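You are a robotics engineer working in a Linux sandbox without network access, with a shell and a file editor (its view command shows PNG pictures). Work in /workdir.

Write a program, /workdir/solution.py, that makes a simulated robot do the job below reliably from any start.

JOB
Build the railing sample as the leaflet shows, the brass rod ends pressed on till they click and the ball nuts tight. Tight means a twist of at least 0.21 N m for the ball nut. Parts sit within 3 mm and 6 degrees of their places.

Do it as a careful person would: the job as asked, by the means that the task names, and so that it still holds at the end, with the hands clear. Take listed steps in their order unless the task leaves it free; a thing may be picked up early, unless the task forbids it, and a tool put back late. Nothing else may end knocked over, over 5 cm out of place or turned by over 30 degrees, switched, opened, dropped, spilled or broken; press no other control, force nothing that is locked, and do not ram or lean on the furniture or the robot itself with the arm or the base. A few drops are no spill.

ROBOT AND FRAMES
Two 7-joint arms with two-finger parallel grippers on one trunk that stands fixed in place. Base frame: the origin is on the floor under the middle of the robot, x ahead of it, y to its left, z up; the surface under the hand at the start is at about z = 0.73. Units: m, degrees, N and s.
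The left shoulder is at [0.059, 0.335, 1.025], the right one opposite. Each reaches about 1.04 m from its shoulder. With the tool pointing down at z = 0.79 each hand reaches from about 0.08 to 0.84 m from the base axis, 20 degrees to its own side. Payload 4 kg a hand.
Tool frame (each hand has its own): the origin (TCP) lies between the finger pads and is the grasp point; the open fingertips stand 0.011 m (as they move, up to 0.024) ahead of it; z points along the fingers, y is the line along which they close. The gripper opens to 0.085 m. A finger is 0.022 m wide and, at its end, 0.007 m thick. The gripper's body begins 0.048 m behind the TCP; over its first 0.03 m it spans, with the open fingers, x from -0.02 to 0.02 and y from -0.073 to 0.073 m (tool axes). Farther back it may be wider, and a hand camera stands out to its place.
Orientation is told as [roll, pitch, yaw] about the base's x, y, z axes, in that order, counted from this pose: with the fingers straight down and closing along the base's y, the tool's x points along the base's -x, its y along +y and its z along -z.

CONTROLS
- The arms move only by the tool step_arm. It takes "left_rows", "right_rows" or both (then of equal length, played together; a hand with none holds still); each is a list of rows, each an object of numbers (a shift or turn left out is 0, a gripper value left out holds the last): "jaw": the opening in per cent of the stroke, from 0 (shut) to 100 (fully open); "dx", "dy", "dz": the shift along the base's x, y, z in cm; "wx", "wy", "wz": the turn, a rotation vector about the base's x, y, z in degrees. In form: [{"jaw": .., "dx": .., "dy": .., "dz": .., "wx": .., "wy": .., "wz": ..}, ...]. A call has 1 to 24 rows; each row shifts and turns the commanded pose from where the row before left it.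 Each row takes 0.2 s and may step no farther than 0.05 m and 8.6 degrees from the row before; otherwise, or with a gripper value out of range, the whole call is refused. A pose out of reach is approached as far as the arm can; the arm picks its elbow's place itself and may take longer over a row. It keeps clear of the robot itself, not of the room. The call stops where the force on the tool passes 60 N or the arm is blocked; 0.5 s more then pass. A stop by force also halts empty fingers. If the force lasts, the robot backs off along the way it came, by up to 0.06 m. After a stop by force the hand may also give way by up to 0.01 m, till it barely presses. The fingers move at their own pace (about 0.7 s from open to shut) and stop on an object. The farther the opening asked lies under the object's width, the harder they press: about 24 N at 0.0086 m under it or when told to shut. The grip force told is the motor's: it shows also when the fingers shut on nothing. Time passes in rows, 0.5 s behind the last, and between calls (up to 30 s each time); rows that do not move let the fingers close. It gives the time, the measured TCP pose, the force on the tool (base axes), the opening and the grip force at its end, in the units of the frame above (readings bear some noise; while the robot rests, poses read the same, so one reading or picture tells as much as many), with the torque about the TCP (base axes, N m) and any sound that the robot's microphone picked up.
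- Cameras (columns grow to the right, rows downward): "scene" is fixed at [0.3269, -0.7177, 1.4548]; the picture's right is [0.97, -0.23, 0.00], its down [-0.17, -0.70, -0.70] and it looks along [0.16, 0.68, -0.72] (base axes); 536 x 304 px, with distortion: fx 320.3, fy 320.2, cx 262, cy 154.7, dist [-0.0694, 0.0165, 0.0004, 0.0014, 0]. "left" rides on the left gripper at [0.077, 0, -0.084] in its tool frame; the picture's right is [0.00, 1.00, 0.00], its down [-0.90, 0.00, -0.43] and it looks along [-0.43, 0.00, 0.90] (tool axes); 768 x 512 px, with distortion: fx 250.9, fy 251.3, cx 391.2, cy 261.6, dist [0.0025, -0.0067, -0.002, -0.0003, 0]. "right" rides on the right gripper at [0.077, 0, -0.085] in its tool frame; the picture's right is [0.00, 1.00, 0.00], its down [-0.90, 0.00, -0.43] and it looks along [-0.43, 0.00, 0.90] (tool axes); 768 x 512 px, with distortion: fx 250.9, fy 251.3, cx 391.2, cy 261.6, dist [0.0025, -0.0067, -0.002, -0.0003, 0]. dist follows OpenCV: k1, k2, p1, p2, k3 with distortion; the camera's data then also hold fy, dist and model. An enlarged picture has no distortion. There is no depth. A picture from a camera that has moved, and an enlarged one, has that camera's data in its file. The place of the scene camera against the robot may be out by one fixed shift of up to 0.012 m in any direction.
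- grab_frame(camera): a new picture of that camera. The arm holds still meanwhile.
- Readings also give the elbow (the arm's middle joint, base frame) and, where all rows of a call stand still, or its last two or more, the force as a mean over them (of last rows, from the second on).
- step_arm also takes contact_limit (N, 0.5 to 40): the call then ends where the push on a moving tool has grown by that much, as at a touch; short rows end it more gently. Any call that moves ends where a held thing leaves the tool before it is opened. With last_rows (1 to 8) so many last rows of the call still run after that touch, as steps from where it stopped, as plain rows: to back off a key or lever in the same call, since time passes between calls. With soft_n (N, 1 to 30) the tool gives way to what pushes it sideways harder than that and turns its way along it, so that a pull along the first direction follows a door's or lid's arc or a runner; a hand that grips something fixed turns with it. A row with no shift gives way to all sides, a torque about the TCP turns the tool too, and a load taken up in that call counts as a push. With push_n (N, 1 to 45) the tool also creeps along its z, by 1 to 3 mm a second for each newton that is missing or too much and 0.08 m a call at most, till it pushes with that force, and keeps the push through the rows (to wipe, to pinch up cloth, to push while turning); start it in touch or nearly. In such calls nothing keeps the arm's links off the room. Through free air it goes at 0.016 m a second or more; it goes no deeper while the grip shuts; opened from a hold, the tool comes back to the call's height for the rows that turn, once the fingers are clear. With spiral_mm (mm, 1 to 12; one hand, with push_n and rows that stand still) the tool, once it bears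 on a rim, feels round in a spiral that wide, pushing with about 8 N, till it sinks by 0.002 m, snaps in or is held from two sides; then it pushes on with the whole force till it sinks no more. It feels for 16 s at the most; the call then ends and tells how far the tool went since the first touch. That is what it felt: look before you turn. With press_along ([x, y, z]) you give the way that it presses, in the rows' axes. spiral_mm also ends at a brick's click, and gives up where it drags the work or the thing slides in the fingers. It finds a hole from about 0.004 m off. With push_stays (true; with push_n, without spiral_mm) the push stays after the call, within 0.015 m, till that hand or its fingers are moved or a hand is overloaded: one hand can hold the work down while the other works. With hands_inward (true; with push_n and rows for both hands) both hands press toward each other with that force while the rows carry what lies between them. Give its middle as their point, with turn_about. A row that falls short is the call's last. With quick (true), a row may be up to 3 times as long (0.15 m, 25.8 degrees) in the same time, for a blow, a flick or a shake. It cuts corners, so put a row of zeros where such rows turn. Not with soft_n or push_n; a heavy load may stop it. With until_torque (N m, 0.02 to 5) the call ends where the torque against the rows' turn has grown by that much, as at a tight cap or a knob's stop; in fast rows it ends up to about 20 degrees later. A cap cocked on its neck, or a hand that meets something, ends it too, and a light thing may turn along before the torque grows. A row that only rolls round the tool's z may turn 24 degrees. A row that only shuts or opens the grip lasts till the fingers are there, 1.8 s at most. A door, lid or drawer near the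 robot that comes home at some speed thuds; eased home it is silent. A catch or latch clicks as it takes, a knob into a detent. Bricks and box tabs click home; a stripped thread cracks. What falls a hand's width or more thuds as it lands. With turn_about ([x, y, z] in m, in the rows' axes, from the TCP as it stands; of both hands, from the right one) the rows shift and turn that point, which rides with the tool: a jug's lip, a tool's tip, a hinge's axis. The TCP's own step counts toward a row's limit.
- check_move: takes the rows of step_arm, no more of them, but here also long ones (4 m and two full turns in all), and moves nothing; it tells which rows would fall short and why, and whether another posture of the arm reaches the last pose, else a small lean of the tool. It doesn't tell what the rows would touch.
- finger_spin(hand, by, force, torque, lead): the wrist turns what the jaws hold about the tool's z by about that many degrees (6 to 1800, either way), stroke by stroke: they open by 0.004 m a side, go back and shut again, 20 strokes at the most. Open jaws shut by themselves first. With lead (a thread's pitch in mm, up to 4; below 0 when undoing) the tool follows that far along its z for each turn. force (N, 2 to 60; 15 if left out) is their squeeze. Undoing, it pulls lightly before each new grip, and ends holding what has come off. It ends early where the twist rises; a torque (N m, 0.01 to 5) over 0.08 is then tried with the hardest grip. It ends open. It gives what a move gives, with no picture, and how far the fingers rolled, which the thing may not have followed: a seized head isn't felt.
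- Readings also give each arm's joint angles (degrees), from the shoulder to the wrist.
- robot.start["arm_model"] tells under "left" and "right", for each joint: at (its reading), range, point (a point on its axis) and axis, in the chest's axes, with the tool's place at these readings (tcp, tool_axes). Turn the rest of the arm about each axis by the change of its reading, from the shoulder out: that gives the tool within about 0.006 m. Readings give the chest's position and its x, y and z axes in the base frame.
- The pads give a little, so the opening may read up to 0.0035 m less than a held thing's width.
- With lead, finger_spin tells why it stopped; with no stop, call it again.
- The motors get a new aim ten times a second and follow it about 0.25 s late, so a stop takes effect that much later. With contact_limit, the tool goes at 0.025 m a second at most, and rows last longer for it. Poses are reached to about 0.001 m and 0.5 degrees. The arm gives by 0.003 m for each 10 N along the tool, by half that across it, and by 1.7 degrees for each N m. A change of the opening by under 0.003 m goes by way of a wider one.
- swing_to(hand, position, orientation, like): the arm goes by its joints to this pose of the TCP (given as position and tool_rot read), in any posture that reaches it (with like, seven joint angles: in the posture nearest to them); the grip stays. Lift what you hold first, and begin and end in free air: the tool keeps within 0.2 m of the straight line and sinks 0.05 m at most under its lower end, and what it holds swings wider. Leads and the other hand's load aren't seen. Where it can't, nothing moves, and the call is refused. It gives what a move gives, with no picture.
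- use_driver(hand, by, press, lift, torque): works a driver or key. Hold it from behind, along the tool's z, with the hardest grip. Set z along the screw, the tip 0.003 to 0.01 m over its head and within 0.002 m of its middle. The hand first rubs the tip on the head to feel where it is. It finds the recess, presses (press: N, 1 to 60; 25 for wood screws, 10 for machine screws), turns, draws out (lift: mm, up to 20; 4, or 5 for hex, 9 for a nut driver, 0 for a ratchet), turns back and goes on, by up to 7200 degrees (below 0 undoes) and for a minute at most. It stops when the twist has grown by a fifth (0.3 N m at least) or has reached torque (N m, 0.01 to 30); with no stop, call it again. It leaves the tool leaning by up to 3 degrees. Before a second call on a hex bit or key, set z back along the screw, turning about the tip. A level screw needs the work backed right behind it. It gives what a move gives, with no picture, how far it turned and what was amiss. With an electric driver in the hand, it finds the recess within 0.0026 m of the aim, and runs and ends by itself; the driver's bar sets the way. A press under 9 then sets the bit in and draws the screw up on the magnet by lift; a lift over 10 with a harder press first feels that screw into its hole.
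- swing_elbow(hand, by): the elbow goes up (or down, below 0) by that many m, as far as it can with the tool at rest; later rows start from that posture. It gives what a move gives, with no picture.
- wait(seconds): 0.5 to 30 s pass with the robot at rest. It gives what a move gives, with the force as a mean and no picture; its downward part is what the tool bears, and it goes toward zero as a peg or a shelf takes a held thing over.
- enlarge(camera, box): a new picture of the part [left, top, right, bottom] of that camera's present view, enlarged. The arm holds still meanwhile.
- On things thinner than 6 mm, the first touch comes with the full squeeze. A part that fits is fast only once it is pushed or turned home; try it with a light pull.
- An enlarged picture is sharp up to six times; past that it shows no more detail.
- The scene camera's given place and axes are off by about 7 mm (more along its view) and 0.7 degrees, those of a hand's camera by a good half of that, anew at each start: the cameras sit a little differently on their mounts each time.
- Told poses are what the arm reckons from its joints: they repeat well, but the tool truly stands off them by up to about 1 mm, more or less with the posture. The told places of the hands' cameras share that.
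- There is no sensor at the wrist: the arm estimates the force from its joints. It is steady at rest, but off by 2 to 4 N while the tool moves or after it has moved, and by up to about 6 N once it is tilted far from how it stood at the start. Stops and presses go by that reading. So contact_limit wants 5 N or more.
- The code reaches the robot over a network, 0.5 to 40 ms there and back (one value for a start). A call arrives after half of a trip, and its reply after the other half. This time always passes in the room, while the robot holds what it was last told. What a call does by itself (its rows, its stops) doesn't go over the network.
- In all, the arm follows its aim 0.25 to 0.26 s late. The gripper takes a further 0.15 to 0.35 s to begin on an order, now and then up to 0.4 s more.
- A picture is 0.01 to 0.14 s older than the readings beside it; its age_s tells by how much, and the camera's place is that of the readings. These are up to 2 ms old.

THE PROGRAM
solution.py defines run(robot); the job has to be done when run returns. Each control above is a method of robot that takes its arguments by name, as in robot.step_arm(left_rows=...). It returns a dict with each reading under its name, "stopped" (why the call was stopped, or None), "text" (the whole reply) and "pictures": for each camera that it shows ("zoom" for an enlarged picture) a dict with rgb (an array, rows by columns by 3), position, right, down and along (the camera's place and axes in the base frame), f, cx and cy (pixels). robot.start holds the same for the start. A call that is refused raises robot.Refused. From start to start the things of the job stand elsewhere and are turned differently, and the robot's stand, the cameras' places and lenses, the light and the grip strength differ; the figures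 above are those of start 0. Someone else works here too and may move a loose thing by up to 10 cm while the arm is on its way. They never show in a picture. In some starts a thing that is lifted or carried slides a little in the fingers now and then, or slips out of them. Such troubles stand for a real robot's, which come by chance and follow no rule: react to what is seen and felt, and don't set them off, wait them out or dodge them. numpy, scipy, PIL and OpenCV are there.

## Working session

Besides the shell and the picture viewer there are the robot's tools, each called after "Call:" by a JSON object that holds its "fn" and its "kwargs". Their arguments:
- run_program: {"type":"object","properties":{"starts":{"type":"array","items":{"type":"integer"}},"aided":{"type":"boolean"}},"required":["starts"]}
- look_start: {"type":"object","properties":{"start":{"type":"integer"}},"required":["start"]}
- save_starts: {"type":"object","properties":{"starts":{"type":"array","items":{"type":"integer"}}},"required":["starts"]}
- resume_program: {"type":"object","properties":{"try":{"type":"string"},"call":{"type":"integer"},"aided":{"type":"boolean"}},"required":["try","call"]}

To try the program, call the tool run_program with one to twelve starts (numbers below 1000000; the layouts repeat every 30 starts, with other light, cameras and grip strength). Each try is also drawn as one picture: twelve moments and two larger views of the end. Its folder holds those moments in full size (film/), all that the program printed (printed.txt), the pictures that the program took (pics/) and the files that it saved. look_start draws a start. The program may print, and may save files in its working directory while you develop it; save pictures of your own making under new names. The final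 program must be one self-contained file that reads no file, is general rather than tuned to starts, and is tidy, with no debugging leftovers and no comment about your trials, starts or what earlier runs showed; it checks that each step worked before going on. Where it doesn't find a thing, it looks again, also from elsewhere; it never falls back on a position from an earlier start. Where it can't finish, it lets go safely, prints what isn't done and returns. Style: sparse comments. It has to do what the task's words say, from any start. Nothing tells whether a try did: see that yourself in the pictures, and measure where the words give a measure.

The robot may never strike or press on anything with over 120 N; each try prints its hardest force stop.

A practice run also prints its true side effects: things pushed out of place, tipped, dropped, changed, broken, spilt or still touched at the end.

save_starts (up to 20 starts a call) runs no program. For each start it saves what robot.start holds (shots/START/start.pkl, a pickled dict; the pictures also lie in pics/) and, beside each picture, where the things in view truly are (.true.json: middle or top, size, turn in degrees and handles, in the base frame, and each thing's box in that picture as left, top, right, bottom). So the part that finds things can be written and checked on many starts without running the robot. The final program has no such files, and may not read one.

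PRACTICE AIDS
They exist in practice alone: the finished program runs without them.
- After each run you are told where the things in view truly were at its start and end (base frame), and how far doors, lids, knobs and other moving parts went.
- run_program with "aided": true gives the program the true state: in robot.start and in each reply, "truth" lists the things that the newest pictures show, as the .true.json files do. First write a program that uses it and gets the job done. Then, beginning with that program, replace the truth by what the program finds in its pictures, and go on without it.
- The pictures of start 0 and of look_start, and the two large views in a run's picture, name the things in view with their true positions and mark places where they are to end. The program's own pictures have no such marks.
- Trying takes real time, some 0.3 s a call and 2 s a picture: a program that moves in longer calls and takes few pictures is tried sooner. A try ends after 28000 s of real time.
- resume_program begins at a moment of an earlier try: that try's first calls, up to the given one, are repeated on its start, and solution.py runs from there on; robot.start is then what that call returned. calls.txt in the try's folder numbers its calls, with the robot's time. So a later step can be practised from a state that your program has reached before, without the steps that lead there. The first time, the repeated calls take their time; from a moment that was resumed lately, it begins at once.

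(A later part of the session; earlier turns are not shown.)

```bash
cd /workdir; cat dev/k_job.py
```

```text
# Grips in the part's frame: the tool's lean, and where the fingertips lie (mm). The spare ones only serve to set a part down anew.
GRIPS = {'post': [(0, 0, 134), (45, 0, 95)], 'cover': [(40, 2.4, 7.9)], 'rod': [(110, 7.5, 17), (110, 3, 15.5)],
         'end': [(30, 5.5, 6.5), (45, 2, 8.5)], 'neck': [(0, 0, 1), (15, 2.6, 3.8), (30, 5.5, 6.5), (45, 4, 8.5)],
         'rail': [(0, 0, 2), (20, 0, 6)], 'washer': [(0, 0, 0.2), (20, 7, 3.8)], 'nut': [(0, 0, 14)]}
SPARE_GRIPS = {'post': [(30, 5, 125), (90, 6, 80), (115, 3, 80)], 'cover': [(0, 0, 1), (20, 0, 5), (135, 2.4, 5.7)],
               'rod': [(90, 4, 90)], 'end': [(0, 0, 2), (90, 8, 9), (115, 4.5, 11), (150, 5.5, 14)],
               'neck': [(90, 9, 7.3), (115, 7, 10)], 'rail': [(0, 30, 2), (0, -30, 2)], 'washer': [(35, 7, 6.5), (135, 7.5, 0.6)],
               'nut': [(25, 4.5, 15.5), (45, 6.5, 18.6), (76, 10, 22.6), (100, 9, 27)]}
PERIODS = {'post': 180, 'cover': 90, 'rail': 180}
ENTRIES = {'post': 0.038, 'cover': POST_TOP, 'rod': ROD_LENGTH, 'end': 0.009}
PUSH = pose([-0.0146, 0, -0.0237], aim(0, 110))
ROD_STOP = 0.028
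NUT_TURN, NUT_TRAVEL, TIGHT = 2190, 0.0076, 0.21
Plan = namedtuple('Plan', 'cost arm thing grip opening options')


def grips(kind, table):
    for lean, x, z in table[kind]:
        T = pose([x * MM, 0, z * MM], aim(0, lean)) @ pose(-fingertip(WIDTHS[kind]) * Z)
        yield from [pose(R=turn(Z, yaw)) @ T for yaw in ((0, 90) if kind == 'post' else (0,))]


def alike(kind, T):
    """The poses in which a part lies just the same."""
    if kind not in PERIODS:
        T = T @ pose(R=turn(Z, np.degrees(np.arctan2(-T[2, 1], -T[2, 0]))))
    faces = [T, T @ about(SHAPES[kind].middle, turn(Y, 180))] if kind in ('neck', 'rail') else [T]
    return [face @ pose(R=turn(Z, angle)) for face in faces for angle in range(0, 360, PERIODS.get(kind, 30 if abs(T[2, 2]) > 0.7 else 15))]


def nearest(kind, T, reference):
    """The like pose that is turned least from the reference."""
    T = max(alike(kind, T), key=lambda U: np.trace(U[:3, :3].T @ reference[:3, :3]))
    if kind in PERIODS:
        return T
    R = T[:3, :3].T @ reference[:3, :3]
    return T @ pose(R=turn(Z, np.degrees(np.arctan2(R[1, 0] - R[0, 1], R[0, 0] + R[1, 1]))))


def strain(arm, poses):
    """How awkward it is for the arm to work through these poses; infinite if it can't."""
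    T = poses[0]
    ease = arm.ease(poses[[0, -1]]).min() if T[2, 2] < -0.35 and abs(T[2, 1]) < 0.3 else 0
    return max(15 - ease, 0) + 25 * abs(T[2, 1]) if ease > 3 else np.inf


def easiest(options):
    """The least strain among (strain, option) pairs, and the options that come near it."""
    least = min((cost for cost, _ in options), default=np.inf)
    return least, [option for cost, option in options if cost < least + 4]


def regrip(view, tool, thing):
    """The pose of a held part in the tool's frame, as a picture shows it; it can only sink and swivel between the pads."""
    shape, T, pads, hinge = thing.shape, tool @ thing.grip, tool @ pose(0.012 * Z), tool[:3, 1]
    steady = fit([view], shape, T, pads, (0.5, 0.3, 0.5, 0.1, 0.4, 0.1), (1.6, 1.2, 0.9, 0.6))
    angles = [0] if thing.kind == 'end' else np.arange(-9, 9.1, 0.3 if shape.radius > 0.05 else 1)
    aside = unit(np.cross(hinge, Z))
    shifts = (grid((5, 0.4), (1.3, 0.4)) + [3.5, 0]) @ [np.cross(hinge, aside), aside] * MM
    slid = seek([view], shape, [about(pads[:3, 3], turn(hinge, angle)) @ T for angle in angles], shifts, 0.4 * MM)
    slid = fit([view], shape, slid, pads, (0.5, 0.3, 0.5, 0.1, 1, 0.1), (1.2, 0.9, 0.6))
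    return inv(tool) @ (slid if support([view], shape, slid) > support([view], shape, steady) + 0.1 else steady)


class Job(Bench):
    def __init__(self, robot):
        super().__init__(robot)
        self.slack = set()

    def picks(self, arm, thing, grip, lift, opening):
        """Clear ways to take this grip, each as the hover, the tool's pose below it and the part's pose."""
        racks = [other for other in self.fixtures if other.kind == 'rack' and thing.kind == 'rod']
        obstacles, top, options = self.cloud(thing, *racks), thing.cloud[:, 2].max(), []
        hand, shut = hand_shape(round(opening / MM)), hand_shape(round(WIDTHS[thing.kind] / MM))
        local = np.vstack([hand.cloud, hand.vertices, shut.vertices])
        for T in alike(thing.kind, thing.T):
            points = apply(T @ grip, local)
            rise = max((self.ground.height(points) + np.where(local[:, 2] > -0.015, 0.3 * MM, 6 * MM) - points[:, 2]).max(), 0)
            height = max(top - points[:, 2].min() + 0.025, 0.05)
            poses = np.array([shifted(T @ grip, (rise + z) * Z) for z in np.linspace(height, 0, 5)])
            cost = strain(arm, poses) if rise <= lift else np.inf
            if cost < np.inf and (room := hand.clearance(poses, obstacles, 0.008)) > 2.5 * MM:
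                options.append((cost + (rise + 0.008 - room) / MM, (poses[0], poses[-1], T)))
        return easiest(options)

    def placings(self, arm, thing, grip, targets, way, entry):
        """Clear ways to bring the part to one of the targets in this grip, each as the hover and the tool's last pose."""
        hand, obstacles, options = hand_shape(round(WIDTHS[thing.kind] / MM) + 16), self.cloud(thing), []
        short = ROD_STOP if thing.kind == 'rod' and entry else 0.0
        for D in [T @ grip for target in targets for T in alike(thing.kind, target)]:
            poses = np.array([shifted(D, -way * d) for d in np.linspace(entry + 0.025, max(short, 0.007), 6)])
            sunk = max(MAT - 2 * MM - apply(D, hand.vertices)[:, 2].min(), 0)
            cost = strain(arm, poses) + 3 * sunk / MM if sunk <= 0.012 * (thing is arm.held) else np.inf
            if cost < np.inf and hand.clearance(poses, obstacles, 0.004) > 2.5 * MM:
                options.append((cost, (poses[0], shifted(D, -way * short))))
        return easiest(options)

    def approach(self, kind, index):
        """A part's place, the way along which it goes there, and how far before it the part is still free."""
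        target = self.place(kind, index)
        free = ENTRIES[kind] if kind in ('post', 'rod', 'end') else STUD_TOP - STACK[kind]
        return [target], target[:3, 2] * (1 if kind == 'rod' else -1), free

    def aside(self, thing, arms, rest=0):
        """The like for setting a part down where these arms can reach it; one that lies then points to the last of them."""
        kind, tilt, targets = thing.kind, RESTS[thing.kind][rest][0], []
        radius = np.ptp(thing.shape.vertices @ turn(Y, tilt)[:2].T, axis=0).max() / 2
        obstacles = self.cloud(thing)
        for spot in self.free_spots(arms, thing, radius):
            x, y, _ = arms[-1].chain.shoulder - spot
            yaws = np.degrees(np.arctan2(y, x)) + np.array([-60, 60]) if rest else range(0, 360 if tilt else PERIODS.get(kind, 1), 45)
            targets += [resting(thing.shape, turn(Z, yaw) @ turn(Y, tilt), spot[:2], MAT) for yaw in yaws]
        return [T for T in targets if thing.shape.clearance([T], obstacles) > 0.012], -Z, 0.0

    def plan(self, arm, thing, course, spare=False):
        """The least awkward grip in which the arm can both pick the part up and take it on its course."""
        plans, width = [], WIDTHS[thing.kind]
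        for rank, grip in enumerate([*grips(thing.kind, SPARE_GRIPS)] * spare + [*grips(thing.kind, GRIPS)]):
            for narrow, opening in enumerate((width + 0.016, width + 0.009)):
                if all(plan.cost > 5 * narrow + rank * (thing.kind != 'post') * 3 + 2 for plan in plans):
                    cost, options = self.picks(arm, thing, grip, 6 * MM if spare else 2 * MM, opening)
                    if options:
                        cost += self.placings(arm, thing, grip, *course)[0] + 5 * narrow + rank * (thing.kind != 'post') * 3
                        plans.append(Plan(cost, arm, thing, grip, opening, options))
        return min((plan for plan in plans if plan.cost < np.inf), key=lambda plan: plan.cost, default=None)

    def pick(self, plan, views):
        _, arm, thing, grip, opening, options = plan
        kind = thing.kind
        arm.open(opening)
        hover, G, T = options[arm.travel([option[:2] for option in options], self.obstacles(arm))]
        view = arm.photo(thing.box(0.015)).among(self.others(thing))
        seen = weigh(views[-3:] + [view], kind, T, 0 if thing.plain else 2, close=True)
        actual, thing.failures = nearest(kind, seen.T, T), thing.failures + 1
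        if np.trace(actual[:3, :3].T @ T[:3, :3]) < 2.97 or np.linalg.norm(seen.middle - thing.middle) > 0.004:
            actual = T
        if support([view], thing.shape, actual) < DOUBTFUL and thing.failures % 3:
            thing.plain = False
            raise Setback(f'the {kind} does not lie as it seemed to')
        G, thing.T = actual @ inv(T) @ G, actual
        arm.settle(shifted(G, min(hover[2, 3] - G[2, 3] - 0.02, 0.05) * Z), 0.6 * MM)
        if not self.advance(arm, G, -Z, 1.5 * MM, 0.0):
            self.unseen = np.vstack([self.unseen, apply(arm.T, [[0, y * (opening / 2 + 0.004), 0.022] for y in (1, -1)])])
            raise Setback(f'the fingers met something beside the {kind}')
        arm.open(0)
        if not arm.holds(kind):
            thing.plain = False
            raise Setback(f'the fingers missed the {kind}')
        off = inv(thing.T @ grip) @ arm.T
        thing.grip = inv(grip @ pose(off[:3, 3] * [1, 0, 1], turn(Y, np.degrees(rotvec(off[:3, :3])[1]))))
        if kind == 'washer' and abs(thing.T[2, 3] - RAISED) < 2 * MM:
            self.fixtures.append(Thing('block', shifted(thing.T, -0.012 * Z)))
        self.loose.remove(thing)
        arm.held, thing.failures = thing, 0
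        arm.shift(0.06 * Z, step=0.02)

    def advance(self, arm, T, way, within, beyond=2 * MM, limit=8):
        """Feels along a way till the tool is at this pose; tells whether it got there."""
        gap = (T[:3, 3] - arm.T[:3, 3]) @ way
        for _ in range(4):
            arm.shift(way * (gap + beyond), step=0.004, contact_limit=limit)
            before, gap = gap, (T[:3, 3] - arm.T[:3, 3]) @ way
            if gap < within or before - gap < 1.5 * MM:
                break
        return gap < within

    def carry(self, arm, targets, way, entry):
        """Takes the held part to just before one of the targets; gives the part's pose there."""
        thing = arm.held
        _, options = self.placings(arm, thing, inv(thing.grip), targets, way, entry)
        if not options:
            raise Setback(f'the {thing.kind} cannot be placed in this grip')
        hover, _ = options[arm.travel(options, self.obstacles(arm))]
        return shifted(hover @ thing.grip, way * (entry + 0.025))

    def aim_at(self, arm, target, way, distance):
        """Looks how the part sits in the fingers and lines it up this far before the target; gives the tool's last pose."""
        thing = arm.held
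        thing.T = arm.T @ thing.grip
        thing.grip = regrip(arm.photo(thing.box(0.012)).among(self.things), arm.T, thing)
        D = nearest(thing.kind, target, arm.T @ thing.grip) @ inv(thing.grip)
        if arm.miss(shifted(D, -way * (distance + 0.02))) > 0.004:
            arm.line(shifted(D, -way * (distance + 0.02)), step=0.01)
        arm.settle(shifted(D, -way * distance))
        return D

    def release(self, arm):
        thing, arm.held = arm.held, None
        thing.T = arm.T @ thing.grip
        arm.open(WIDTHS[thing.kind] + 0.016)
        return thing

    def withdraw(self, arm):
        arm.shift(-0.03 * arm.T[:3, 2], step=0.015)

    def set_down(self, arm, course):
        D = self.aim_at(arm, self.carry(arm, *course), -Z, 0.012)
        self.advance(arm, D, -Z, 0.5 * MM, 3 * MM, 6)
        thing = self.release(arm)
        thing.T, thing.plain = D @ thing.grip, True
        self.loose.append(thing)
        arm.shift(0.04 * Z, step=0.015)

    def restage(self, thing, taker):
        """Stands a part that rests oddly or is hard to get at on a clear spot, or at least lays it there."""
        for rest, arm in product(range(len(RESTS[thing.kind][:2])), self.nearest_arms(thing.middle)):
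            if self.plan(arm, thing, self.aside(thing, (arm, taker), rest), spare=True):
                views = self.inspect(arm, thing)
                course = self.aside(thing, (arm, taker), rest)
                if plan := self.plan(arm, thing, course, spare=True):
                    self.pick(plan, views)
                    return self.set_down(arm, course)
        thing.plain, thing.failures = False, thing.failures + 2
        raise Setback(f'there is no way to grip the {thing.kind}')

    def fetch(self, kind, index):
        """Picks up a part of this kind in a grip that suits its place; gives the arm."""
        for thing in [thing for thing in self.loose if thing.failures > 4]:
            self.dismiss(thing)
        if kind in self.missed or not any(thing.kind == kind for thing in self.loose):
            self.hunt(kind)
        parts = [thing for thing in self.loose if thing.kind == kind]
        parts.sort(key=lambda thing: thing.failures - thing.score - thing.plain)
        if not parts:
            raise Setback(f'no {kind} was found')
        first, course = parts[0], self.approach(kind, index)
        if not first.plain:
            self.inspect(self.nearest_arms(first.middle)[0], first)
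        able = {'rod': [self.left], 'end': [self.right]}.get(kind) or self.nearest_arms(first.middle)
        strains = {arm: min(self.placings(arm, first, grip, *course)[0] for grip in grips(kind, GRIPS)) for arm in able}
        for _ in range(4):
            plans = [plan for part in parts for arm in able if part.plain and (plan := self.plan(arm, part, course))]
            if not plans:
                self.restage(first, min(able, key=strains.get))
                continue
            _, arm, thing, *_ = min(plans, key=lambda plan: plan.cost + 2 * (plan.arm is not self.gauged) - 5 * plan.thing.score)
            if self.gauged is not arm:
                self.gauge(arm)
            views, course = self.inspect(arm, thing), self.approach(kind, index)
            if thing.plain and (plan := self.plan(arm, thing, course)):
                self.pick(plan, views)
                return arm
        raise Setback(f'the {kind} cannot be gripped as it lies')

    def enter(self, arm, D, way):
        """Feels on to this pose and tells whether the part went in; a nut must also sink with its first turn."""
        kind = arm.held.kind
        if not self.advance(arm, D, way, 6 * MM if kind == 'rod' else 2 * MM):
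            return False
        if kind == 'nut':
            angle = arm.span(1)
            arm.roll(angle, NUT_TRAVEL * angle / NUT_TURN)
            if arm.T[2, 3] - D[2, 3] + NUT_TRAVEL * angle / NUT_TURN > 1.6 * MM:
                arm.roll(-angle, -NUT_TRAVEL * angle / NUT_TURN)
                return False
        return True

    def seat(self, arm, kind, index):
        """Slides the held part onto its spigot, post or stud, or into its holes."""
        targets, way, free = self.approach(kind, index)
        target = self.carry(arm, targets, way, free)
        if kind == 'nut':
            arm.roll(-arm.span(-1))
        short = {'rod': ROD_STOP, 'nut': NUT_TRAVEL}.get(kind, 0.0)
        for offset in (0, np.cross(way, np.random.normal(0, MM, 3))):
            D = shifted(self.aim_at(arm, shifted(target, offset), way, free + 0.004), -way * short)
            if kind == 'cover':
                self.advance(arm, shifted(D, -way * (POST_TOP + 0.004)), way, MM, 0.0)
            if self.enter(arm, D, way):
                return
            if kind != 'rod':
                arm.play([REST] * 2, push_n=8, spiral_mm=3, press_along=way.tolist())
                if self.enter(arm, D, way):
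                    return
            arm.shift(way * ((D[:3, 3] - arm.T[:3, 3]) @ way + short - free - 0.024), step=0.01)
        raise Setback(f'the {kind} would not go home')

    def push_rod(self, index):
        """Brings the shut left fingers against a rod's head; tells whether that lies at its post."""
        rod = self.place('rod', index)
        self.left.open(0)
        self.left.settle(shifted(rod @ PUSH, rod[:3, 2] * min((self.left.T[:3, 3] - apply(rod, PUSH[:3, 3])) @ rod[:3, 2], -0.01)), 0.6 * MM)
        return self.advance(self.left, rod @ PUSH, rod[:3, 2], 2 * MM, 3 * MM)

    def squeeze(self, way, distance):
        step = dict(zip(('dx', 'dy', 'dz'), (100 * distance * way).tolist()))
        self.link.call('step_arm', right_rows=[step, REST, REST], left_rows=[{key: -value for key, value in step.items()}, REST, REST])

    def click(self, index):
        """Presses the held end onto its pin while the left hand backs the rod."""
        left, right = self.arms
        targets, way, free = self.approach('end', index)
        target = self.carry(right, targets, way, free)
        backing = self.place('rod', index) @ PUSH
        self.parked.discard(left)
        left.travel([[shifted(backing, 0.04 * way), backing]], self.obstacles(left))
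        self.push_rod(index)
        backed, self.link.heard = left.T[:3, 3], ''
        for _ in range(2):
            D = self.aim_at(right, target, way, free + 0.004)

            def gap():
                return (D[:3, 3] - right.T[:3, 3] + left.T[:3, 3] - backed) @ way

            right.shift(way * (free + 0.004), step=0.002, contact_limit=7)
            if gap() > 0.005:
                right.play([REST] * 2, push_n=6, spiral_mm=3, press_along=way.tolist())
            steps = 1
            while 'snap' not in self.link.heard and steps < 8 and gap() < 0.005:
                self.squeeze(way, MM)
                steps += 1
            self.squeeze(way, MM)
            self.squeeze(way, -steps * MM)
            if 'snap' in self.link.heard:
                self.built['end', index] = self.release(right)
                self.withdraw(right)
                left.shift(0.04 * way)
                return
            right.shift(-way * 0.028, step=0.01)
            self.push_rod(index)
        raise Setback('the end would not click')

    def twist(self, arm):
        """The mean torque against short turns of the tool."""
        torques = []
        for _ in range(7):
            arm.play([{'wz': -6.0}] + [REST] * 3)
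            torques.append(arm.read('wrist_torque')[2])
        return np.mean(torques[1:])

    def regrasp(self, arm):
        arm.open(0.05)
        arm.roll(-arm.span(-1))
        arm.open(0)
        if not arm.holds('nut'):
            raise Setback('the nut came off its stud')

    def screw(self, arm):
        """Runs the nut down and turns on till the fingers slip on it; tells whether it is tight."""
        turned = 270
        for extra in (200, 500, 1200, 2200):
            while turned < NUT_TURN + extra:
                self.regrasp(arm)
                angle = max(min(arm.span(1), NUT_TURN + extra - turned), 20)
                arm.roll(angle, NUT_TRAVEL * (min(turned + angle, NUT_TURN) - min(turned, NUT_TURN)) / NUT_TURN)
                turned += angle
            if arm.span(1) < 60:
                self.regrasp(arm)
                arm.roll(60)
            gripped = self.twist(arm)
            arm.open(0.05)
            arm.roll(-60)
            arm.roll(18)
            if gripped - self.twist(arm) >= TIGHT:
                return True
        return False

    def mount(self, kind, index):
        arm = self.fetch(kind, index)
        if kind == 'end':
            return self.click(index)
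        self.seat(arm, kind, index)
        thing = self.built[kind, index] = arm.held
        thing.T, arm.held = self.place(kind, index), None
        if kind == 'nut':
            self.slack.add(index)
            if self.screw(arm):
                self.slack.remove(index)
        else:
            arm.open(WIDTHS[kind] + 0.016)
        if kind != 'rod':
            return self.withdraw(arm)
        for _ in range(3):
            arm.shift(-0.04 * thing.T[:3, 2])
            if self.push_rod(index):
                break
        arm.shift(-0.04 * thing.T[:3, 2])

    def spotted(self, thing):
        """Whether a picture from one side or the other shows the part in its place."""
        arm = self.active
        if self.shown(self.gauge(arm), thing) > DOUBTFUL:
            return True
        behind = np.cos(coordinates(arm.T)[5]) > 0
        return self.shown(self.gauge(arm, (150, 180, 210) if behind else (330, 0, 30)), thing) > DOUBTFUL

    def trace(self, kind, index):
        """A part that was lost close to its place may have fallen into it, or a nut onto its stud."""
        thing = Thing(kind, shifted(self.place(kind, index), NUT_TRAVEL * Z * (kind == 'nut')))
        if kind in self.missed and np.linalg.norm((self.missed[kind] - thing.middle)[:2]) < 0.07 and self.spotted(thing):
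            del self.missed[kind]
            if kind == 'nut':
                self.loose.append(thing)
            else:
                self.built[kind, index] = thing

    def let_go(self, arm):
        """Sets the held part down on a clear spot, or failing that wherever it first bears."""
        self.use(arm)
        for rest in range(len(RESTS[arm.held.kind][:2])):
            course = self.aside(arm.held, [arm], rest)
            if self.placings(arm, arm.held, inv(arm.held.grip), *course)[1]:
                with suppress(Setback):
                    return self.set_down(arm, course)
                break
        if arm.held and arm.holds(arm.held.kind):
            with suppress(Setback):
                arm.shift([0, 0, TABLE - arm.T[2, 3]], step=0.004, contact_limit=6)
        if arm.held:
            self.lose(self.release(arm))
            arm.shift(0.04 * Z, step=0.015)

    def recover(self):
        """Empties the hands and takes them clear."""
        self.link.call('wait', seconds=1)
        self.gauged = None
        for arm in sorted(set(self.arms) - self.parked, key=lambda arm: bool(arm.held)):
            if arm.held and not arm.holds(arm.held.kind):
                self.lose(arm.held)
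                arm.held = None
            if arm.held:
                self.let_go(arm)
            else:
                arm.open(min(arm.read('opening') + 0.016, 0.085))
                if arm.clearance(arm.T[None], self.cloud()) < 0.015:
                    self.withdraw(arm)

    def install(self, kind, index):
        self.phantoms = []
        for attempt in range(12):
            try:
                if attempt:
                    self.recover()
                    if (kind, index) not in self.built and kind != 'rod':
                        self.trace(kind, index)
                if (kind, index) not in self.built:
                    self.mount(kind, index)
                if self.spotted(self.built[kind, index]):
                    return
                self.lose(self.built.pop((kind, index)))
                print(f'{kind} {index + 1}: it does not show in its place')
            except Setback as setback:
                print(f'{kind} {index + 1}: {setback}')
        raise Setback(f'{kind} {index + 1} could not be fitted')

    def build(self):
        self.explore()
        for _ in range(3):
            for post in [thing for thing in self.loose if thing.kind == 'post' and thing.score < SURE]:
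                with suppress(Setback):
                    self.inspect(self.nearest_arms(post.middle)[0], post)
            if 'post' not in self.lacking():
                break
            self.hunt('post')
        self.unseen = np.empty((0, 3))
        for kind, count in PARTS.items():
            for index in range(count):
                self.install(kind, index)


def run(robot):
    job = Job(robot)
    try:
        job.build()
    except Setback as setback:
        print(setback)
        with suppress(Setback):
            job.recover()
    for arm in job.arms:
        with suppress(Setback):
            job.park(arm)
    undone = [f'{kind} {index + 1}' for kind, count in PARTS.items() for index in range(count) if (kind, index) not in job.built]
    undone += [f'nut {index + 1} tight' for index in job.slack]
    print('not done: ' + ', '.join(undone) if undone else 'the sample is built')
```

```bash
cd /workdir; cat dev/k_bench.py; cat dev/k_arm.py
```

```text
YAWS = tuple(range(0, 360, 30))
STACK = {'cover': 0.0, 'neck': POST_TOP, 'rail': 0.1643, 'washer': 0.1843, 'nut': 0.193}
SURE, DOUBTFUL = 0.42, 0.25
CEILING = grid((0.5, 0.02), (0.8, 0.02), None) + [0.65, 0, 0.95]


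class Bench:
    """What is known of the bench, and the looking that keeps it up to date."""

    def __init__(self, robot):
        self.link = Link(robot)
        self.arms = self.left, self.right = Arm(self.link, 'left'), Arm(self.link, 'right')
        self.plate = self.mat = self.ground = self.active = self.gauged = None
        self.fixtures, self.loose, self.built = [], [], {}
        self.missed, self.phantoms = {}, []
        self.unseen = np.vstack([CEILING, CEILING[CEILING[:, 0] > 0.78] + 0.05 * Z])
        self.parked = set()

    @property
    def things(self):
        return self.fixtures + self.loose + list(self.built.values())

    def others(self, *things):
        return [other for other in self.things if other not in things]

    def cloud(self, *but):
        return np.vstack([self.unseen] + [thing.cloud for thing in self.others(*but)])

    def obstacles(self, arm):
        other = self.arms[arm is self.left]
        return np.vstack([self.cloud(), apply(other.T, other.hand.cloud)])

    def park(self, arm):
        if arm not in self.parked:
            side = arm.chain.outward
            arm.travel([[pose([0.28, side * 0.56, 1.1], aim(side * yaw))] for yaw in range(-90, 210, 30)], self.obstacles(arm))
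            self.parked.add(arm)

    def use(self, arm):
        self.park(self.arms[arm is self.left])
        self.parked.discard(arm)
        self.active = arm

    def nearest_arms(self, point):
        return sorted(self.arms, key=lambda arm: np.linalg.norm(arm.chain.shoulder - point) - 0.12 * (arm is self.active))

    def look(self, arm, points, distance, yaws=YAWS, lean=0, subjects=()):
        """Takes the camera to a place that shows the points and gives its picture, or None if there is no such place."""
        middle, obstacles = (points.min(axis=0) + points.max(axis=0)) / 2, self.obstacles(arm)
        tall = [thing for thing in self.others(*subjects) if thing.middle[2] > middle[2] + 0.03 and subjects]
        for far in distance * np.array([1, 1.3, 1.7]):
            poses = [T for T in arm.viewpoints(middle, far, yaws, lean) if arm.clearance(T[None], obstacles) > 0.02 and not any(
                thing.shape.hides(apply(inv(thing.T) @ T, arm.camera[:3, 3]), apply(inv(thing.T), middle[None]))[0] for thing in tall)]
            if poses:
                arm.travel([[T] for T in poses], obstacles)
                return arm.photo(points)
        return None

    def circle(self, arm, points, distance, subjects=()):
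        """Pictures of the points from up to three sides."""
        yaws = YAWS
        for _ in range(3):
            view = self.look(arm, points, distance, yaws, 10, subjects) if yaws else None
            if view is None:
                return
            yield view
            yaws = [yaw for yaw in yaws if np.cos(np.radians(yaw) - coordinates(arm.T)[5]) < 0.2]

    def find_plate(self):
        plate = spot_plate([View(picture) for picture in self.link.robot.start['pictures'].values()])
        for arm, yaw in product(self.arms, (0, 180)):
            if plate is None:
                self.use(arm)
                view = self.look(arm, rect(0.25, 0.35, PLATE, 0.5), 0.45, [yaw])
                plate = spot_plate([view]) if view else None
        if plate is None:
            raise Setback('the base plate was not found')
        return plate

    def tiles(self, arm, centre, offsets, distance=0.42):
        """Pictures of this arm's half of the bench."""
        side = arm.chain.outward
        views = [self.look(arm, rect(0.3, 0.19, MAT, centre[0], centre[1] + side * y), distance, [side * 90]) for y in offsets]
        return [view for view in views if view]

    def tune(self, arm, plate):
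        """Calibrates the arm's camera on the plate; gives the plate's pose and pictures of the bench."""
        self.use(arm)
        arm.open(0.085)
        side, corners = arm.chain.outward, Thing('plate', plate).box(0.02)
        yaws = np.arange(0, 360, 90) * side
        views = [self.look(arm, corners, 0.38 if yaw % 180 == 0 else 0.34, [yaw]) for yaw in yaws]
        fingers, tool = arm.photo(apply(arm.T, rect(0.02, 0.075, 0.0))), arm.T
        fingers.blockers = []
        tiles = self.tiles(arm, plate[:3, 3], (0.0, 0.17, 0.33, 0.5) if side > 0 else (0.05, 0.22, 0.39, 0.56))
        views = [view for view in views if view]
        arm.mount, plate, quality = calibrate(views + tiles[:2], fingers, tool, plate)
        for view in views + tiles:
            view.T = view.told @ arm.mount
        return (plate, tiles) if quality > 0.35 else (spot_plate(views + tiles), None)

    def explore(self):
        plate, views = self.find_plate(), []
        for arm in self.arms:
            for _ in range(3):
                seen, tiles = self.tune(arm, plate)
                plate = plate if seen is None else seen
                if tiles:
                    break
            else:
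                raise Setback('the base plate was not made out')
            views += tiles
        self.plate = Thing('plate', plate)
        self.mat, leaflet = furnish(views, plate)
        self.ground, self.fixtures = Ground(self.mat, self.plate), [self.plate, leaflet]
        wanted = {kind: count for kind, count in PARTS.items() if kind != 'rod'} | {'full rack': 1, 'block': 2}
        for thing in self.chart(views).search(wanted, self.things):
            if thing.kind == 'full rack':
                self.fixtures.append(Thing('rack', thing.T))
                self.loose += [Thing('rod', thing.T @ slot, thing.score) for slot in SLOTS]
            else:
                (self.loose if thing.kind in PARTS else self.fixtures).append(thing)

    def chart(self, views, centre=None, half=0.16):
        low, high = self.mat.middle[:2] - [0.205, 0.68], self.mat.middle[:2] + [0.38, 0.68]
        if centre is not None:
            low, high = np.maximum(low, centre[:2] - half), np.minimum(high, centre[:2] + half)
        return Chart([view.among([]) for view in views], self.ground, low, high)

    def lacking(self):
        counts = {kind: count - sum(thing.kind == kind for thing in self.things) for kind, count in PARTS.items()}
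        return {kind: count for kind, count in counts.items() if count > 0}

    def lose(self, thing):
        self.loose = [other for other in self.loose if other is not thing]
        self.missed.setdefault(thing.kind, np.r_[thing.middle[:2], MAT])

    def dismiss(self, thing):
        """Takes a thing for a false sighting, which the next searches pass over."""
        self.lose(thing)
        self.phantoms.append(thing)

    def hunt(self, kind):
        """Looks for a missing part, first where it was missed and then all over the bench."""
        spot, known = self.missed.pop(kind, None), self.others(self.plate) + self.phantoms
        if spot is not None:
            arm = self.nearest_arms(spot)[0]
            self.use(arm)
            half = 0.13 + SHAPES[kind].radius
            views = list(self.circle(arm, rect(half, half, MAT, *spot[:2]), 0.3))
            found = self.chart(views, spot, half).search({kind: 1}, known) if views else []
            if found and found[0].score > 0.3:
                self.loose += found
                return
        views, jitter = [], np.random.uniform(-0.05, 0.05, 2)
        for arm in self.nearest_arms(self.plate.middle):
            self.use(arm)
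            views += self.tiles(arm, self.plate.middle[:2] + jitter, (0.07, 0.24, 0.41, 0.58))
        self.loose += self.chart(views).search(self.lacking(), known)

    def inspect(self, arm, thing):
        """Looks closely at a loose part, brings its pose up to date and gives the pictures."""
        self.use(arm)
        views, seen = [], None
        for view in self.circle(arm, thing.box(0.02), 0.18 + thing.shape.radius, [thing]):
            views.append(view.among(self.others(thing)))
            if thing.plain:
                seen = weigh(views, thing.kind, thing.T, close=True)
                if seen.score > SURE:
                    break
        else:
            seen = study(views, thing, self.ground) if views else None
        if seen is None or seen.score < DOUBTFUL:
            self.dismiss(thing)
            raise Setback(f'the {thing.kind} is not where it seemed to be')
        thing.T, thing.score, thing.plain = seen.T, seen.score, seen.plain
        return views

    def place(self, kind, index):
        """Where a part belongs in the sample as it stands."""
        if kind == 'post':
            return self.plate.T @ pose([0, SPAN * (1 - 2 * index), 0], turn(Z, 90))
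        posts = [self.built['post', k].T for k in (0, 1)]
        if kind in ('cover', 'neck', 'washer', 'nut'):
            return posts[index] @ pose(STACK[kind] * Z)
        left, right = (apply(post, (STACK[kind] if kind == 'rail' else HOLES[index]) * Z) for post in posts)
        along = unit(right - left)
        across = unit(np.cross(Z, along))
        if kind == 'rail':
            return pose((left + right) / 2, np.c_[along, across, np.cross(along, across)])
        return pose(left - 0.015 * along if kind == 'rod' else right + 0.0155 * along, np.c_[np.cross(across, along), across, along])

    def gauge(self, arm, yaws=(0, 30, 150, 180, 210, 330)):
        """Measures where the plate and its posts stand and gives the picture."""
        self.use(arm)
        plate = self.plate
        for margin in (0.0, 0.11):
            box = apply(plate.T, np.vstack([rect(0.045 + margin, 0.135 + margin, 0), rect(0.025, 0.13, 0.21 if self.built else 0.04)]))
            view = self.look(arm, box, 0.32, yaws, 10)
            if view is None:
                raise Setback('there is no view of the plate')
            frame = [(thing.shape, inv(plate.T) @ thing.T) for thing in self.things if thing is plate or thing.kind == 'post' and thing not in self.loose]
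            T = locate(view.among(self.others(plate) if not margin else []), frame, plate.T, 0.008 + margin)
            if T is not None:
                break
        else:
            raise Setback('the plate is not where it was')
        move, plate.T = T @ inv(plate.T), T
        for thing in self.built.values():
            thing.T = move @ thing.T
        for (kind, index), thing in self.built.items():
            if kind == 'post':
                T = self.place(kind, index)
                thing.T = fit([view.among(self.others(thing))], thing.shape, T, T, (0.3, 0.3, 0.1, 0.4, 0.4, 0.6), (2.5, 1.5, 1, 0.7))
            else:
                thing.T = self.place(kind, index)
        self.gauged = arm
        return view

    def shown(self, view, thing):
        """How well a picture shows the thing in its place."""
        view.among(self.others(thing))
        T = fit([view], thing.shape, thing.T, pose(thing.middle), (0.6, 0.6, 0.3, 0.3, 0.3, 0.5), (1.5, 1))
        return support([view], thing.shape, T)

    def free_spots(self, arms, thing, radius):
        """Clear places on the mat that these arms reach with ease, the best first."""
        spots = apply(self.mat.T, grid((0.17, 0.02), (0.41, 0.02), None))
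        points = self.cloud(thing)
        low, tall = (cKDTree(cloud[:, :2]).query(spots[:, :2])[0] for cloud in (points, points[points[:, 2] > 0.82]))
        room = np.minimum.reduce([low, tall - 0.05, inside(self.mat, spots) + 0.02]) - radius
        ease = np.min([arm.ease([pose(spot + 0.15 * Z, DOWN) for spot in spots]) for arm in arms], axis=0)
        chosen = []
        for k in np.argsort(-np.minimum(room, 0.06) - np.minimum(ease, 30) * MM - np.minimum(inside(self.mat, spots), 0.12) / 3):
            if room[k] > -radius / 2 + 0.02 and ease[k] > 10 and len(chosen) < 4 and all(np.linalg.norm(spots[k] - other) > 0.06 for other in chosen):
                chosen.append(spots[k])
        return chosen


def fingertip(width):
    """How far the fingertips stand ahead of the TCP at this opening."""
    return np.sqrt(0.057 ** 2 - (width / 2 - 0.0063) ** 2) - 0.033


@lru_cache(maxsize=None)
def hand_shape(opening):
    w, tip = opening / 2, fingertip(opening * MM) / MM

    def finger(half, *profile):
        return [np.array([[x, s * y, z] for x in (half, -half) for y, z in profile]) for s in (1, -1)]

    def box(x0, x1, hy, z0, z1):
        return np.vstack([rect((x1 - x0) / 2, hy, z, (x0 + x1) / 2) for z in (z0, z1)])

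    return Shape(bodies=finger(11, (w, tip), (w + 7, tip), (w + 13.5, tip - 6), (w + 13.5, tip - 38), (w, tip - 38)) +
                 finger(18, (w + 2, tip - 38), (w + 14, tip - 30), (w + 30, tip - 46), (62 + w / 4, -65), (45, -100), (13, -100), (13, -55)) +
                 [box(-20, 20, 38, -48, -100), box(-52, -28, 15, -83, -120), box(64, 98, 13, -84, -117), box(30, 80, 45, -117, -170),
                  np.vstack([ring(r, z, 12) for r, z in ((33, -80), (39, -100), (48, -150), (48, -355))])])


def coordinates(T):
    """Position, tilt vector and yaw of a tool pose."""
    tilt = unit(np.cross(-Z, T[:3, 2])) * np.arccos(np.clip(-T[2, 2], -1, 1))
    flat = Rotation.from_rotvec(-tilt).as_matrix() @ T[:3, :3] @ DOWN
    return np.r_[T[:3, 3], tilt[:2], np.arctan2(flat[1, 0], flat[0, 0])]


def polyline(corners):
    """Tool poses one row apart through these coordinates."""
    c = [corners[0][None]]
    for a, b in zip(corners, corners[1:]):
        steps = max(np.linalg.norm(b[:3] - a[:3]) / 0.04, np.linalg.norm(b[3:] - a[3:]) / np.radians(7.1))
        if steps > 1e-4:
            c.append(np.linspace(a, b, int(np.ceil(steps)) + 1)[1:])
    c = np.vstack(c)
    T = np.tile(np.eye(4), (len(c), 1, 1))
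    T[:, :3, 3] = c[:, :3]
    T[:, :3, :3] = (Rotation.from_rotvec(c[:, 3:] * [1, 1, 0]) * Rotation.from_rotvec(c[:, 3:] * [0, 0, 1])).as_matrix() @ DOWN
    return T


def row(A, B, share=1.0):
    step = np.r_[100 * (B[:3, 3] - A[:3, 3]), np.degrees(rotvec(B[:3, :3] @ A[:3, :3].T))] * share
    return dict(zip(('dx', 'dy', 'dz', 'wx', 'wy', 'wz'), step.round(5).tolist()))


REST = {'dx': 0.0}
SWIVELS = np.radians([25, 10, 40, 55, 70])
SIGHT = turn(Y, -13) @ Z


class Setback(Exception):
    pass


class Link:
    """The robot's controls and its newest readings."""

    def __init__(self, robot):
        self.robot, self.reading, self.heard = robot, robot.start, ''

    def call(self, control, **arguments):
        try:
            reply = getattr(self.robot, control)(**arguments)
        except self.robot.Refused as refusal:
            raise Setback(f'{control} was refused: {refusal}')
        if 'left_position' in reply:
            self.reading = reply
        self.heard += ''.join(line for line in reply['text'].splitlines() if line.startswith('heard'))
        return reply


class Arm:
    def __init__(self, link, side):
        self.link, self.side = link, side
        self.chain = Chain(link.robot.start, side)
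        self.first = View(link.robot.start['pictures'][side])
        self.camera = inv(self.T) @ self.first.told
        self.mount = np.eye(4)
        self.held = None

    def read(self, name):
        return np.array(self.link.reading[f'{self.side}_{name}'])

    @property
    def T(self):
        return pose(self.read('position'), Rotation.from_euler('xyz', self.read('tool_rot'), degrees=True).as_matrix() @ DOWN)

    @property
    def opening(self):
        return round(float(self.read('opening')) / MM)

    @property
    def hand(self):
        return hand_shape(self.opening)

    def play(self, rows, **guards):
        for first in range(0, len(rows), 24):
            before = self.T
            reply = self.link.call('step_arm', **{f'{self.side}_rows': rows[first:first + 24]}, **guards)
            if self.held and not self.holds(self.held.kind):
                back = (before - self.T)[:3, 3]
                self.held.T = shifted(self.T @ self.held.grip, back * 0.05 / max(np.linalg.norm(back), 0.05))
                raise Setback(f'the {self.held.kind} slipped out')
            if reply['stopped']:
                break
        return reply

    def holds(self, kind):
        return abs(self.read('opening') - WIDTHS[kind]) < 5 * MM

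    def line(self, T, step=0.04, rest=0, **guards):
        """Goes straight to a pose."""
        here = self.T
        count = max(np.linalg.norm(T[:3, 3] - here[:3, 3]) / step, np.linalg.norm(rotvec(T[:3, :3] @ here[:3, :3].T)) / np.radians(8))
        count = int(count) + 1
        return self.play([row(here, T, 1 / count)] * count + [REST] * rest, **guards)

    def shift(self, d, **options):
        return self.line(shifted(self.T, d), **options)

    def miss(self, T):
        here = self.T
        return max(np.linalg.norm(T[:3, 3] - here[:3, 3]), 0.1 * np.linalg.norm(rotvec(T[:3, :3] @ here[:3, :3].T)))

    def settle(self, T, within=0.3 * MM):
        for _ in range(3):
            if self.miss(T) < within:
                return
            if self.line(T, rest=1)['stopped']:
                break
        if self.miss(T) > within + 2 * MM:
            raise Setback('the hand did not reach its place')

    def open(self, width):
        self.play([{'jaw': float(np.clip(width / 0.085 * 100, 0, 100))}, REST])

    def span(self, sense):
        """How many degrees the tool can still roll about its axis in this sense."""
        path = np.array([self.T @ pose(R=turn(Z, sense * angle)) for angle in range(5, 400, 5)])
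        room = self.chain.room(self.chain.follow(np.radians(self.read('joint angles'))[None], path[None]))[0]
        return 5 * int(np.argmax(np.r_[room, -90] < min(room[0] - 1, 8)))

    def roll(self, degrees, sink=0.0):
        count = int(abs(degrees) / 23) + 1
        return self.play([{'wz': -degrees / count, 'dz': -100 * sink / count}] * count)

    def ease(self, poses):
        """The joints' room at each pose, for the best elbow swivel."""
        return self.chain.room(self.chain.inverse(np.asarray(poses), SWIVELS, np.ones(len(SWIVELS)))).max(axis=1)

    def clearance(self, poses, points):
        """How near the hand and its load come to the points or to the mat."""
        bodies = [(self.hand, poses)] + ([(self.held.shape, poses @ self.held.grip)] if self.held else [])
        return min(min(shape.clearance(Ts, points), (Ts[:, 2, :3] @ shape.vertices.T + Ts[:, 2, 3:]).min(initial=2) - MAT)
                   for shape, Ts in bodies)

    def home(self, yaw=0.0):
        return np.r_[self.chain.shoulder[:2] + [0.33, 0.08 * self.chain.outward], 1.14, 0, 0, yaw]

    def ways(self, start, last):
        """Corners of plain paths between two sets of coordinates; a load may stay low till it is near its goal."""
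        span = np.linalg.norm(last[:2] - start[:2])
        for height in np.unique(np.maximum([0, start[2] + 0.025, 0.86, 0.93, 1.0, 1.07, 1.15], min(start[2], last[2]))):
            a, b = (np.r_[c[:2], max(c[2], height), c[3:]] for c in (start, last))
            upright = (a + b) / 2 * [1, 1, 1, 0, 0, 1]
            for via in ([], [upright], [np.r_[self.home()[:2], upright[2:]]]):
                yield [start, a, *via, b, last]
            for short, turned in product((0.08, 0.14, 0.22), (a, b)) if self.held and b[2] > a[2] + 0.07 else ():
                foot = b[:2] + (a - b)[:2] * short / max(span, short)
                yield [start, a, np.r_[foot, a[2], turned[3:]], np.r_[foot, b[2:]], b, last]

    @staticmethod
    def detours(start, last, count):
        """Corners of paths that wander at random."""
        for _ in range(count):
            a, b = (c + np.eye(6)[2] * np.random.choice([0, 0.03, 0.08, 0.2]) for c in (start, last))
            vias = np.linspace(a, b, 4)[1:3] + np.random.normal(0, [0.1, 0.1, 0.07, 0.3, 0.3, 0.7], (2, 6))
            yield [start, a, *vias, b, last]

    def route(self, q, here, goals, points, wander=False):
        """The best clear path that the joints can follow to one of the goals, each a pose and those that follow it."""
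        start, options = coordinates(here), []
        for index, (first, *others) in enumerate(goals):
            end = coordinates(first)
            tail = [coordinates(T) for T in others]
            for c in tail:
                c[5] = end[5] + (c[5] - end[5] + np.pi) % (2 * np.pi) - np.pi
            spin = (end[5] - start[5]) % (2 * np.pi)
            for yaw in (spin, spin - 2 * np.pi):
                last, *rest = [c + np.eye(6)[5] * (start[5] + yaw - end[5]) for c in [end] + tail]
                beyond = polyline([last] + rest)[1:]
                for corners in self.detours(start, last, 250 // len(goals) + 1) if wander else self.ways(start, last):
                    path = polyline(corners)
                    aloft = np.linalg.norm(np.diff(path[:, :2, 3], axis=0), axis=1) @ np.maximum(path[1:, 2, 3] - 0.8, 0)
                    options.append((index, len(path), len(path) + 400 * aloft * bool(self.held), np.vstack([path, beyond])))
        longest = max(len(path) for *_, path in options)
        padded = np.array([path[np.minimum(np.arange(longest), len(path) - 1)] for *_, path in options])
        room = self.chain.room(self.chain.follow(np.tile(q, (len(options), 1)), padded))
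        least = (room - np.minimum(room[:, :1] - 5, 0)).min(axis=1)
        costs = np.array([option[2] for option in options]) + np.maximum(20 - room[:, -1], 0) + np.maximum(12 - least, 0)
        for k in np.argsort(costs):
            index, count, _, path = options[k]
            if least[k] > 1 and self.passes(path[:count], points):
                return index, path[:count]
        return None

    def find_way(self, goals, points):
        q = np.radians(self.read('joint angles'))
        return self.route(q, self.T, goals, points) or self.route(q, self.T, goals, points, True)

    def passes(self, path, points):
        """Whether a path keeps its distance; straight above its ends it may be as close as these are."""
        free = np.ones(len(path), bool)
        for end in path[[0, -1]]:
            above = (np.abs(path - end)[:, :2] < 1e-3).all(axis=(1, 2))
            if self.clearance(path[above], points) < min(self.clearance(end[None], points) - 2 * MM, 0.008):
                return False
            free &= ~above
        return self.clearance(path[free], points) > 0.014

    def travel(self, goals, points):
        """Goes to the first pose of one of the goals and tells which."""
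        index, path = self.find_way(goals, points) or self.unwind(goals, points)
        if len(path) > 1:
            stopped = self.play([row(A, B) for A, B in zip(path, path[1:])] + [REST] * 2)['stopped']
            if stopped or self.miss(path[-1]) > 0.015:
                raise Setback(f'the {self.side} arm was held up on its way')
        return index

    def unwind(self, goals, points):
        """Swings high up into a fresh posture from which a goal can be reached."""
        for goal in goals:
            T = polyline([self.home(coordinates(goal[0])[5])])
            for q in self.chain.inverse(T, SWIVELS, np.ones(len(SWIVELS)))[0]:
                if self.chain.room(q) > 5 and self.route(q, T[0], [goal], points):
                    self.rise(points)
                    self.link.call('swing_to', hand=self.side, position=T[0, :3, 3].tolist(), like=np.degrees(q).tolist(),
                                   orientation=Rotation.from_matrix(T[0, :3, :3] @ DOWN).as_euler('xyz', degrees=True).tolist())
                    if found := self.find_way(goals, points):
                        return found
        raise Setback(f'the {self.side} arm finds no way')

    def rise(self, points):
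        yaw = coordinates(self.T)[5]
        goals = [polyline([self.home(yaw + change)]) for change in (0, 1, -1)]
        found = self.find_way(goals, points)
        if found is None:
            self.shift([0, 0, max(1.14 - self.T[2, 3], 0)])
        elif len(found[1]) > 1:
            self.play([row(A, B) for A, B in zip(found[1], found[1][1:])])

    def photo(self, points):
        """An enlarged picture of these points from where the hand is."""
        size = self.first.size
        uv = np.clip(self.first.pixels(apply(inv(self.T @ self.camera), points)), 0, size)
        half = size * np.clip((np.ptp(uv, axis=0) / size).max(), 1 / 6, 1) / 2
        middle = np.clip((uv.min(axis=0) + uv.max(axis=0)) / 2, half, size - half)
        box = np.r_[middle - half, middle + half].round().astype(int).tolist()
        picture = self.link.call('enlarge', camera=self.side, box=box)['pictures']['zoom']
        return View(picture, self.mount, [(hand_shape(self.opening + 2), self.T)])

    def viewpoints(self, point, distance, yaws, lean):
        """Tool poses that show the point clear of the fingers, as upright as the reach allows."""
        inward = unit((self.chain.shoulder - point) * [1, 1, 0])
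        for slant in (0, 12, -12, 24, 36):
            turns = [turn(np.cross(Z, inward), slant) @ aim(yaw, lean) for yaw in yaws]
            poses = np.array([pose(point - R @ (distance * SIGHT + self.camera[:3, 3]), R) for R in turns])
            easy = self.ease(poses) > 12
            if easy.any():
                return poses[easy]
        return []
```

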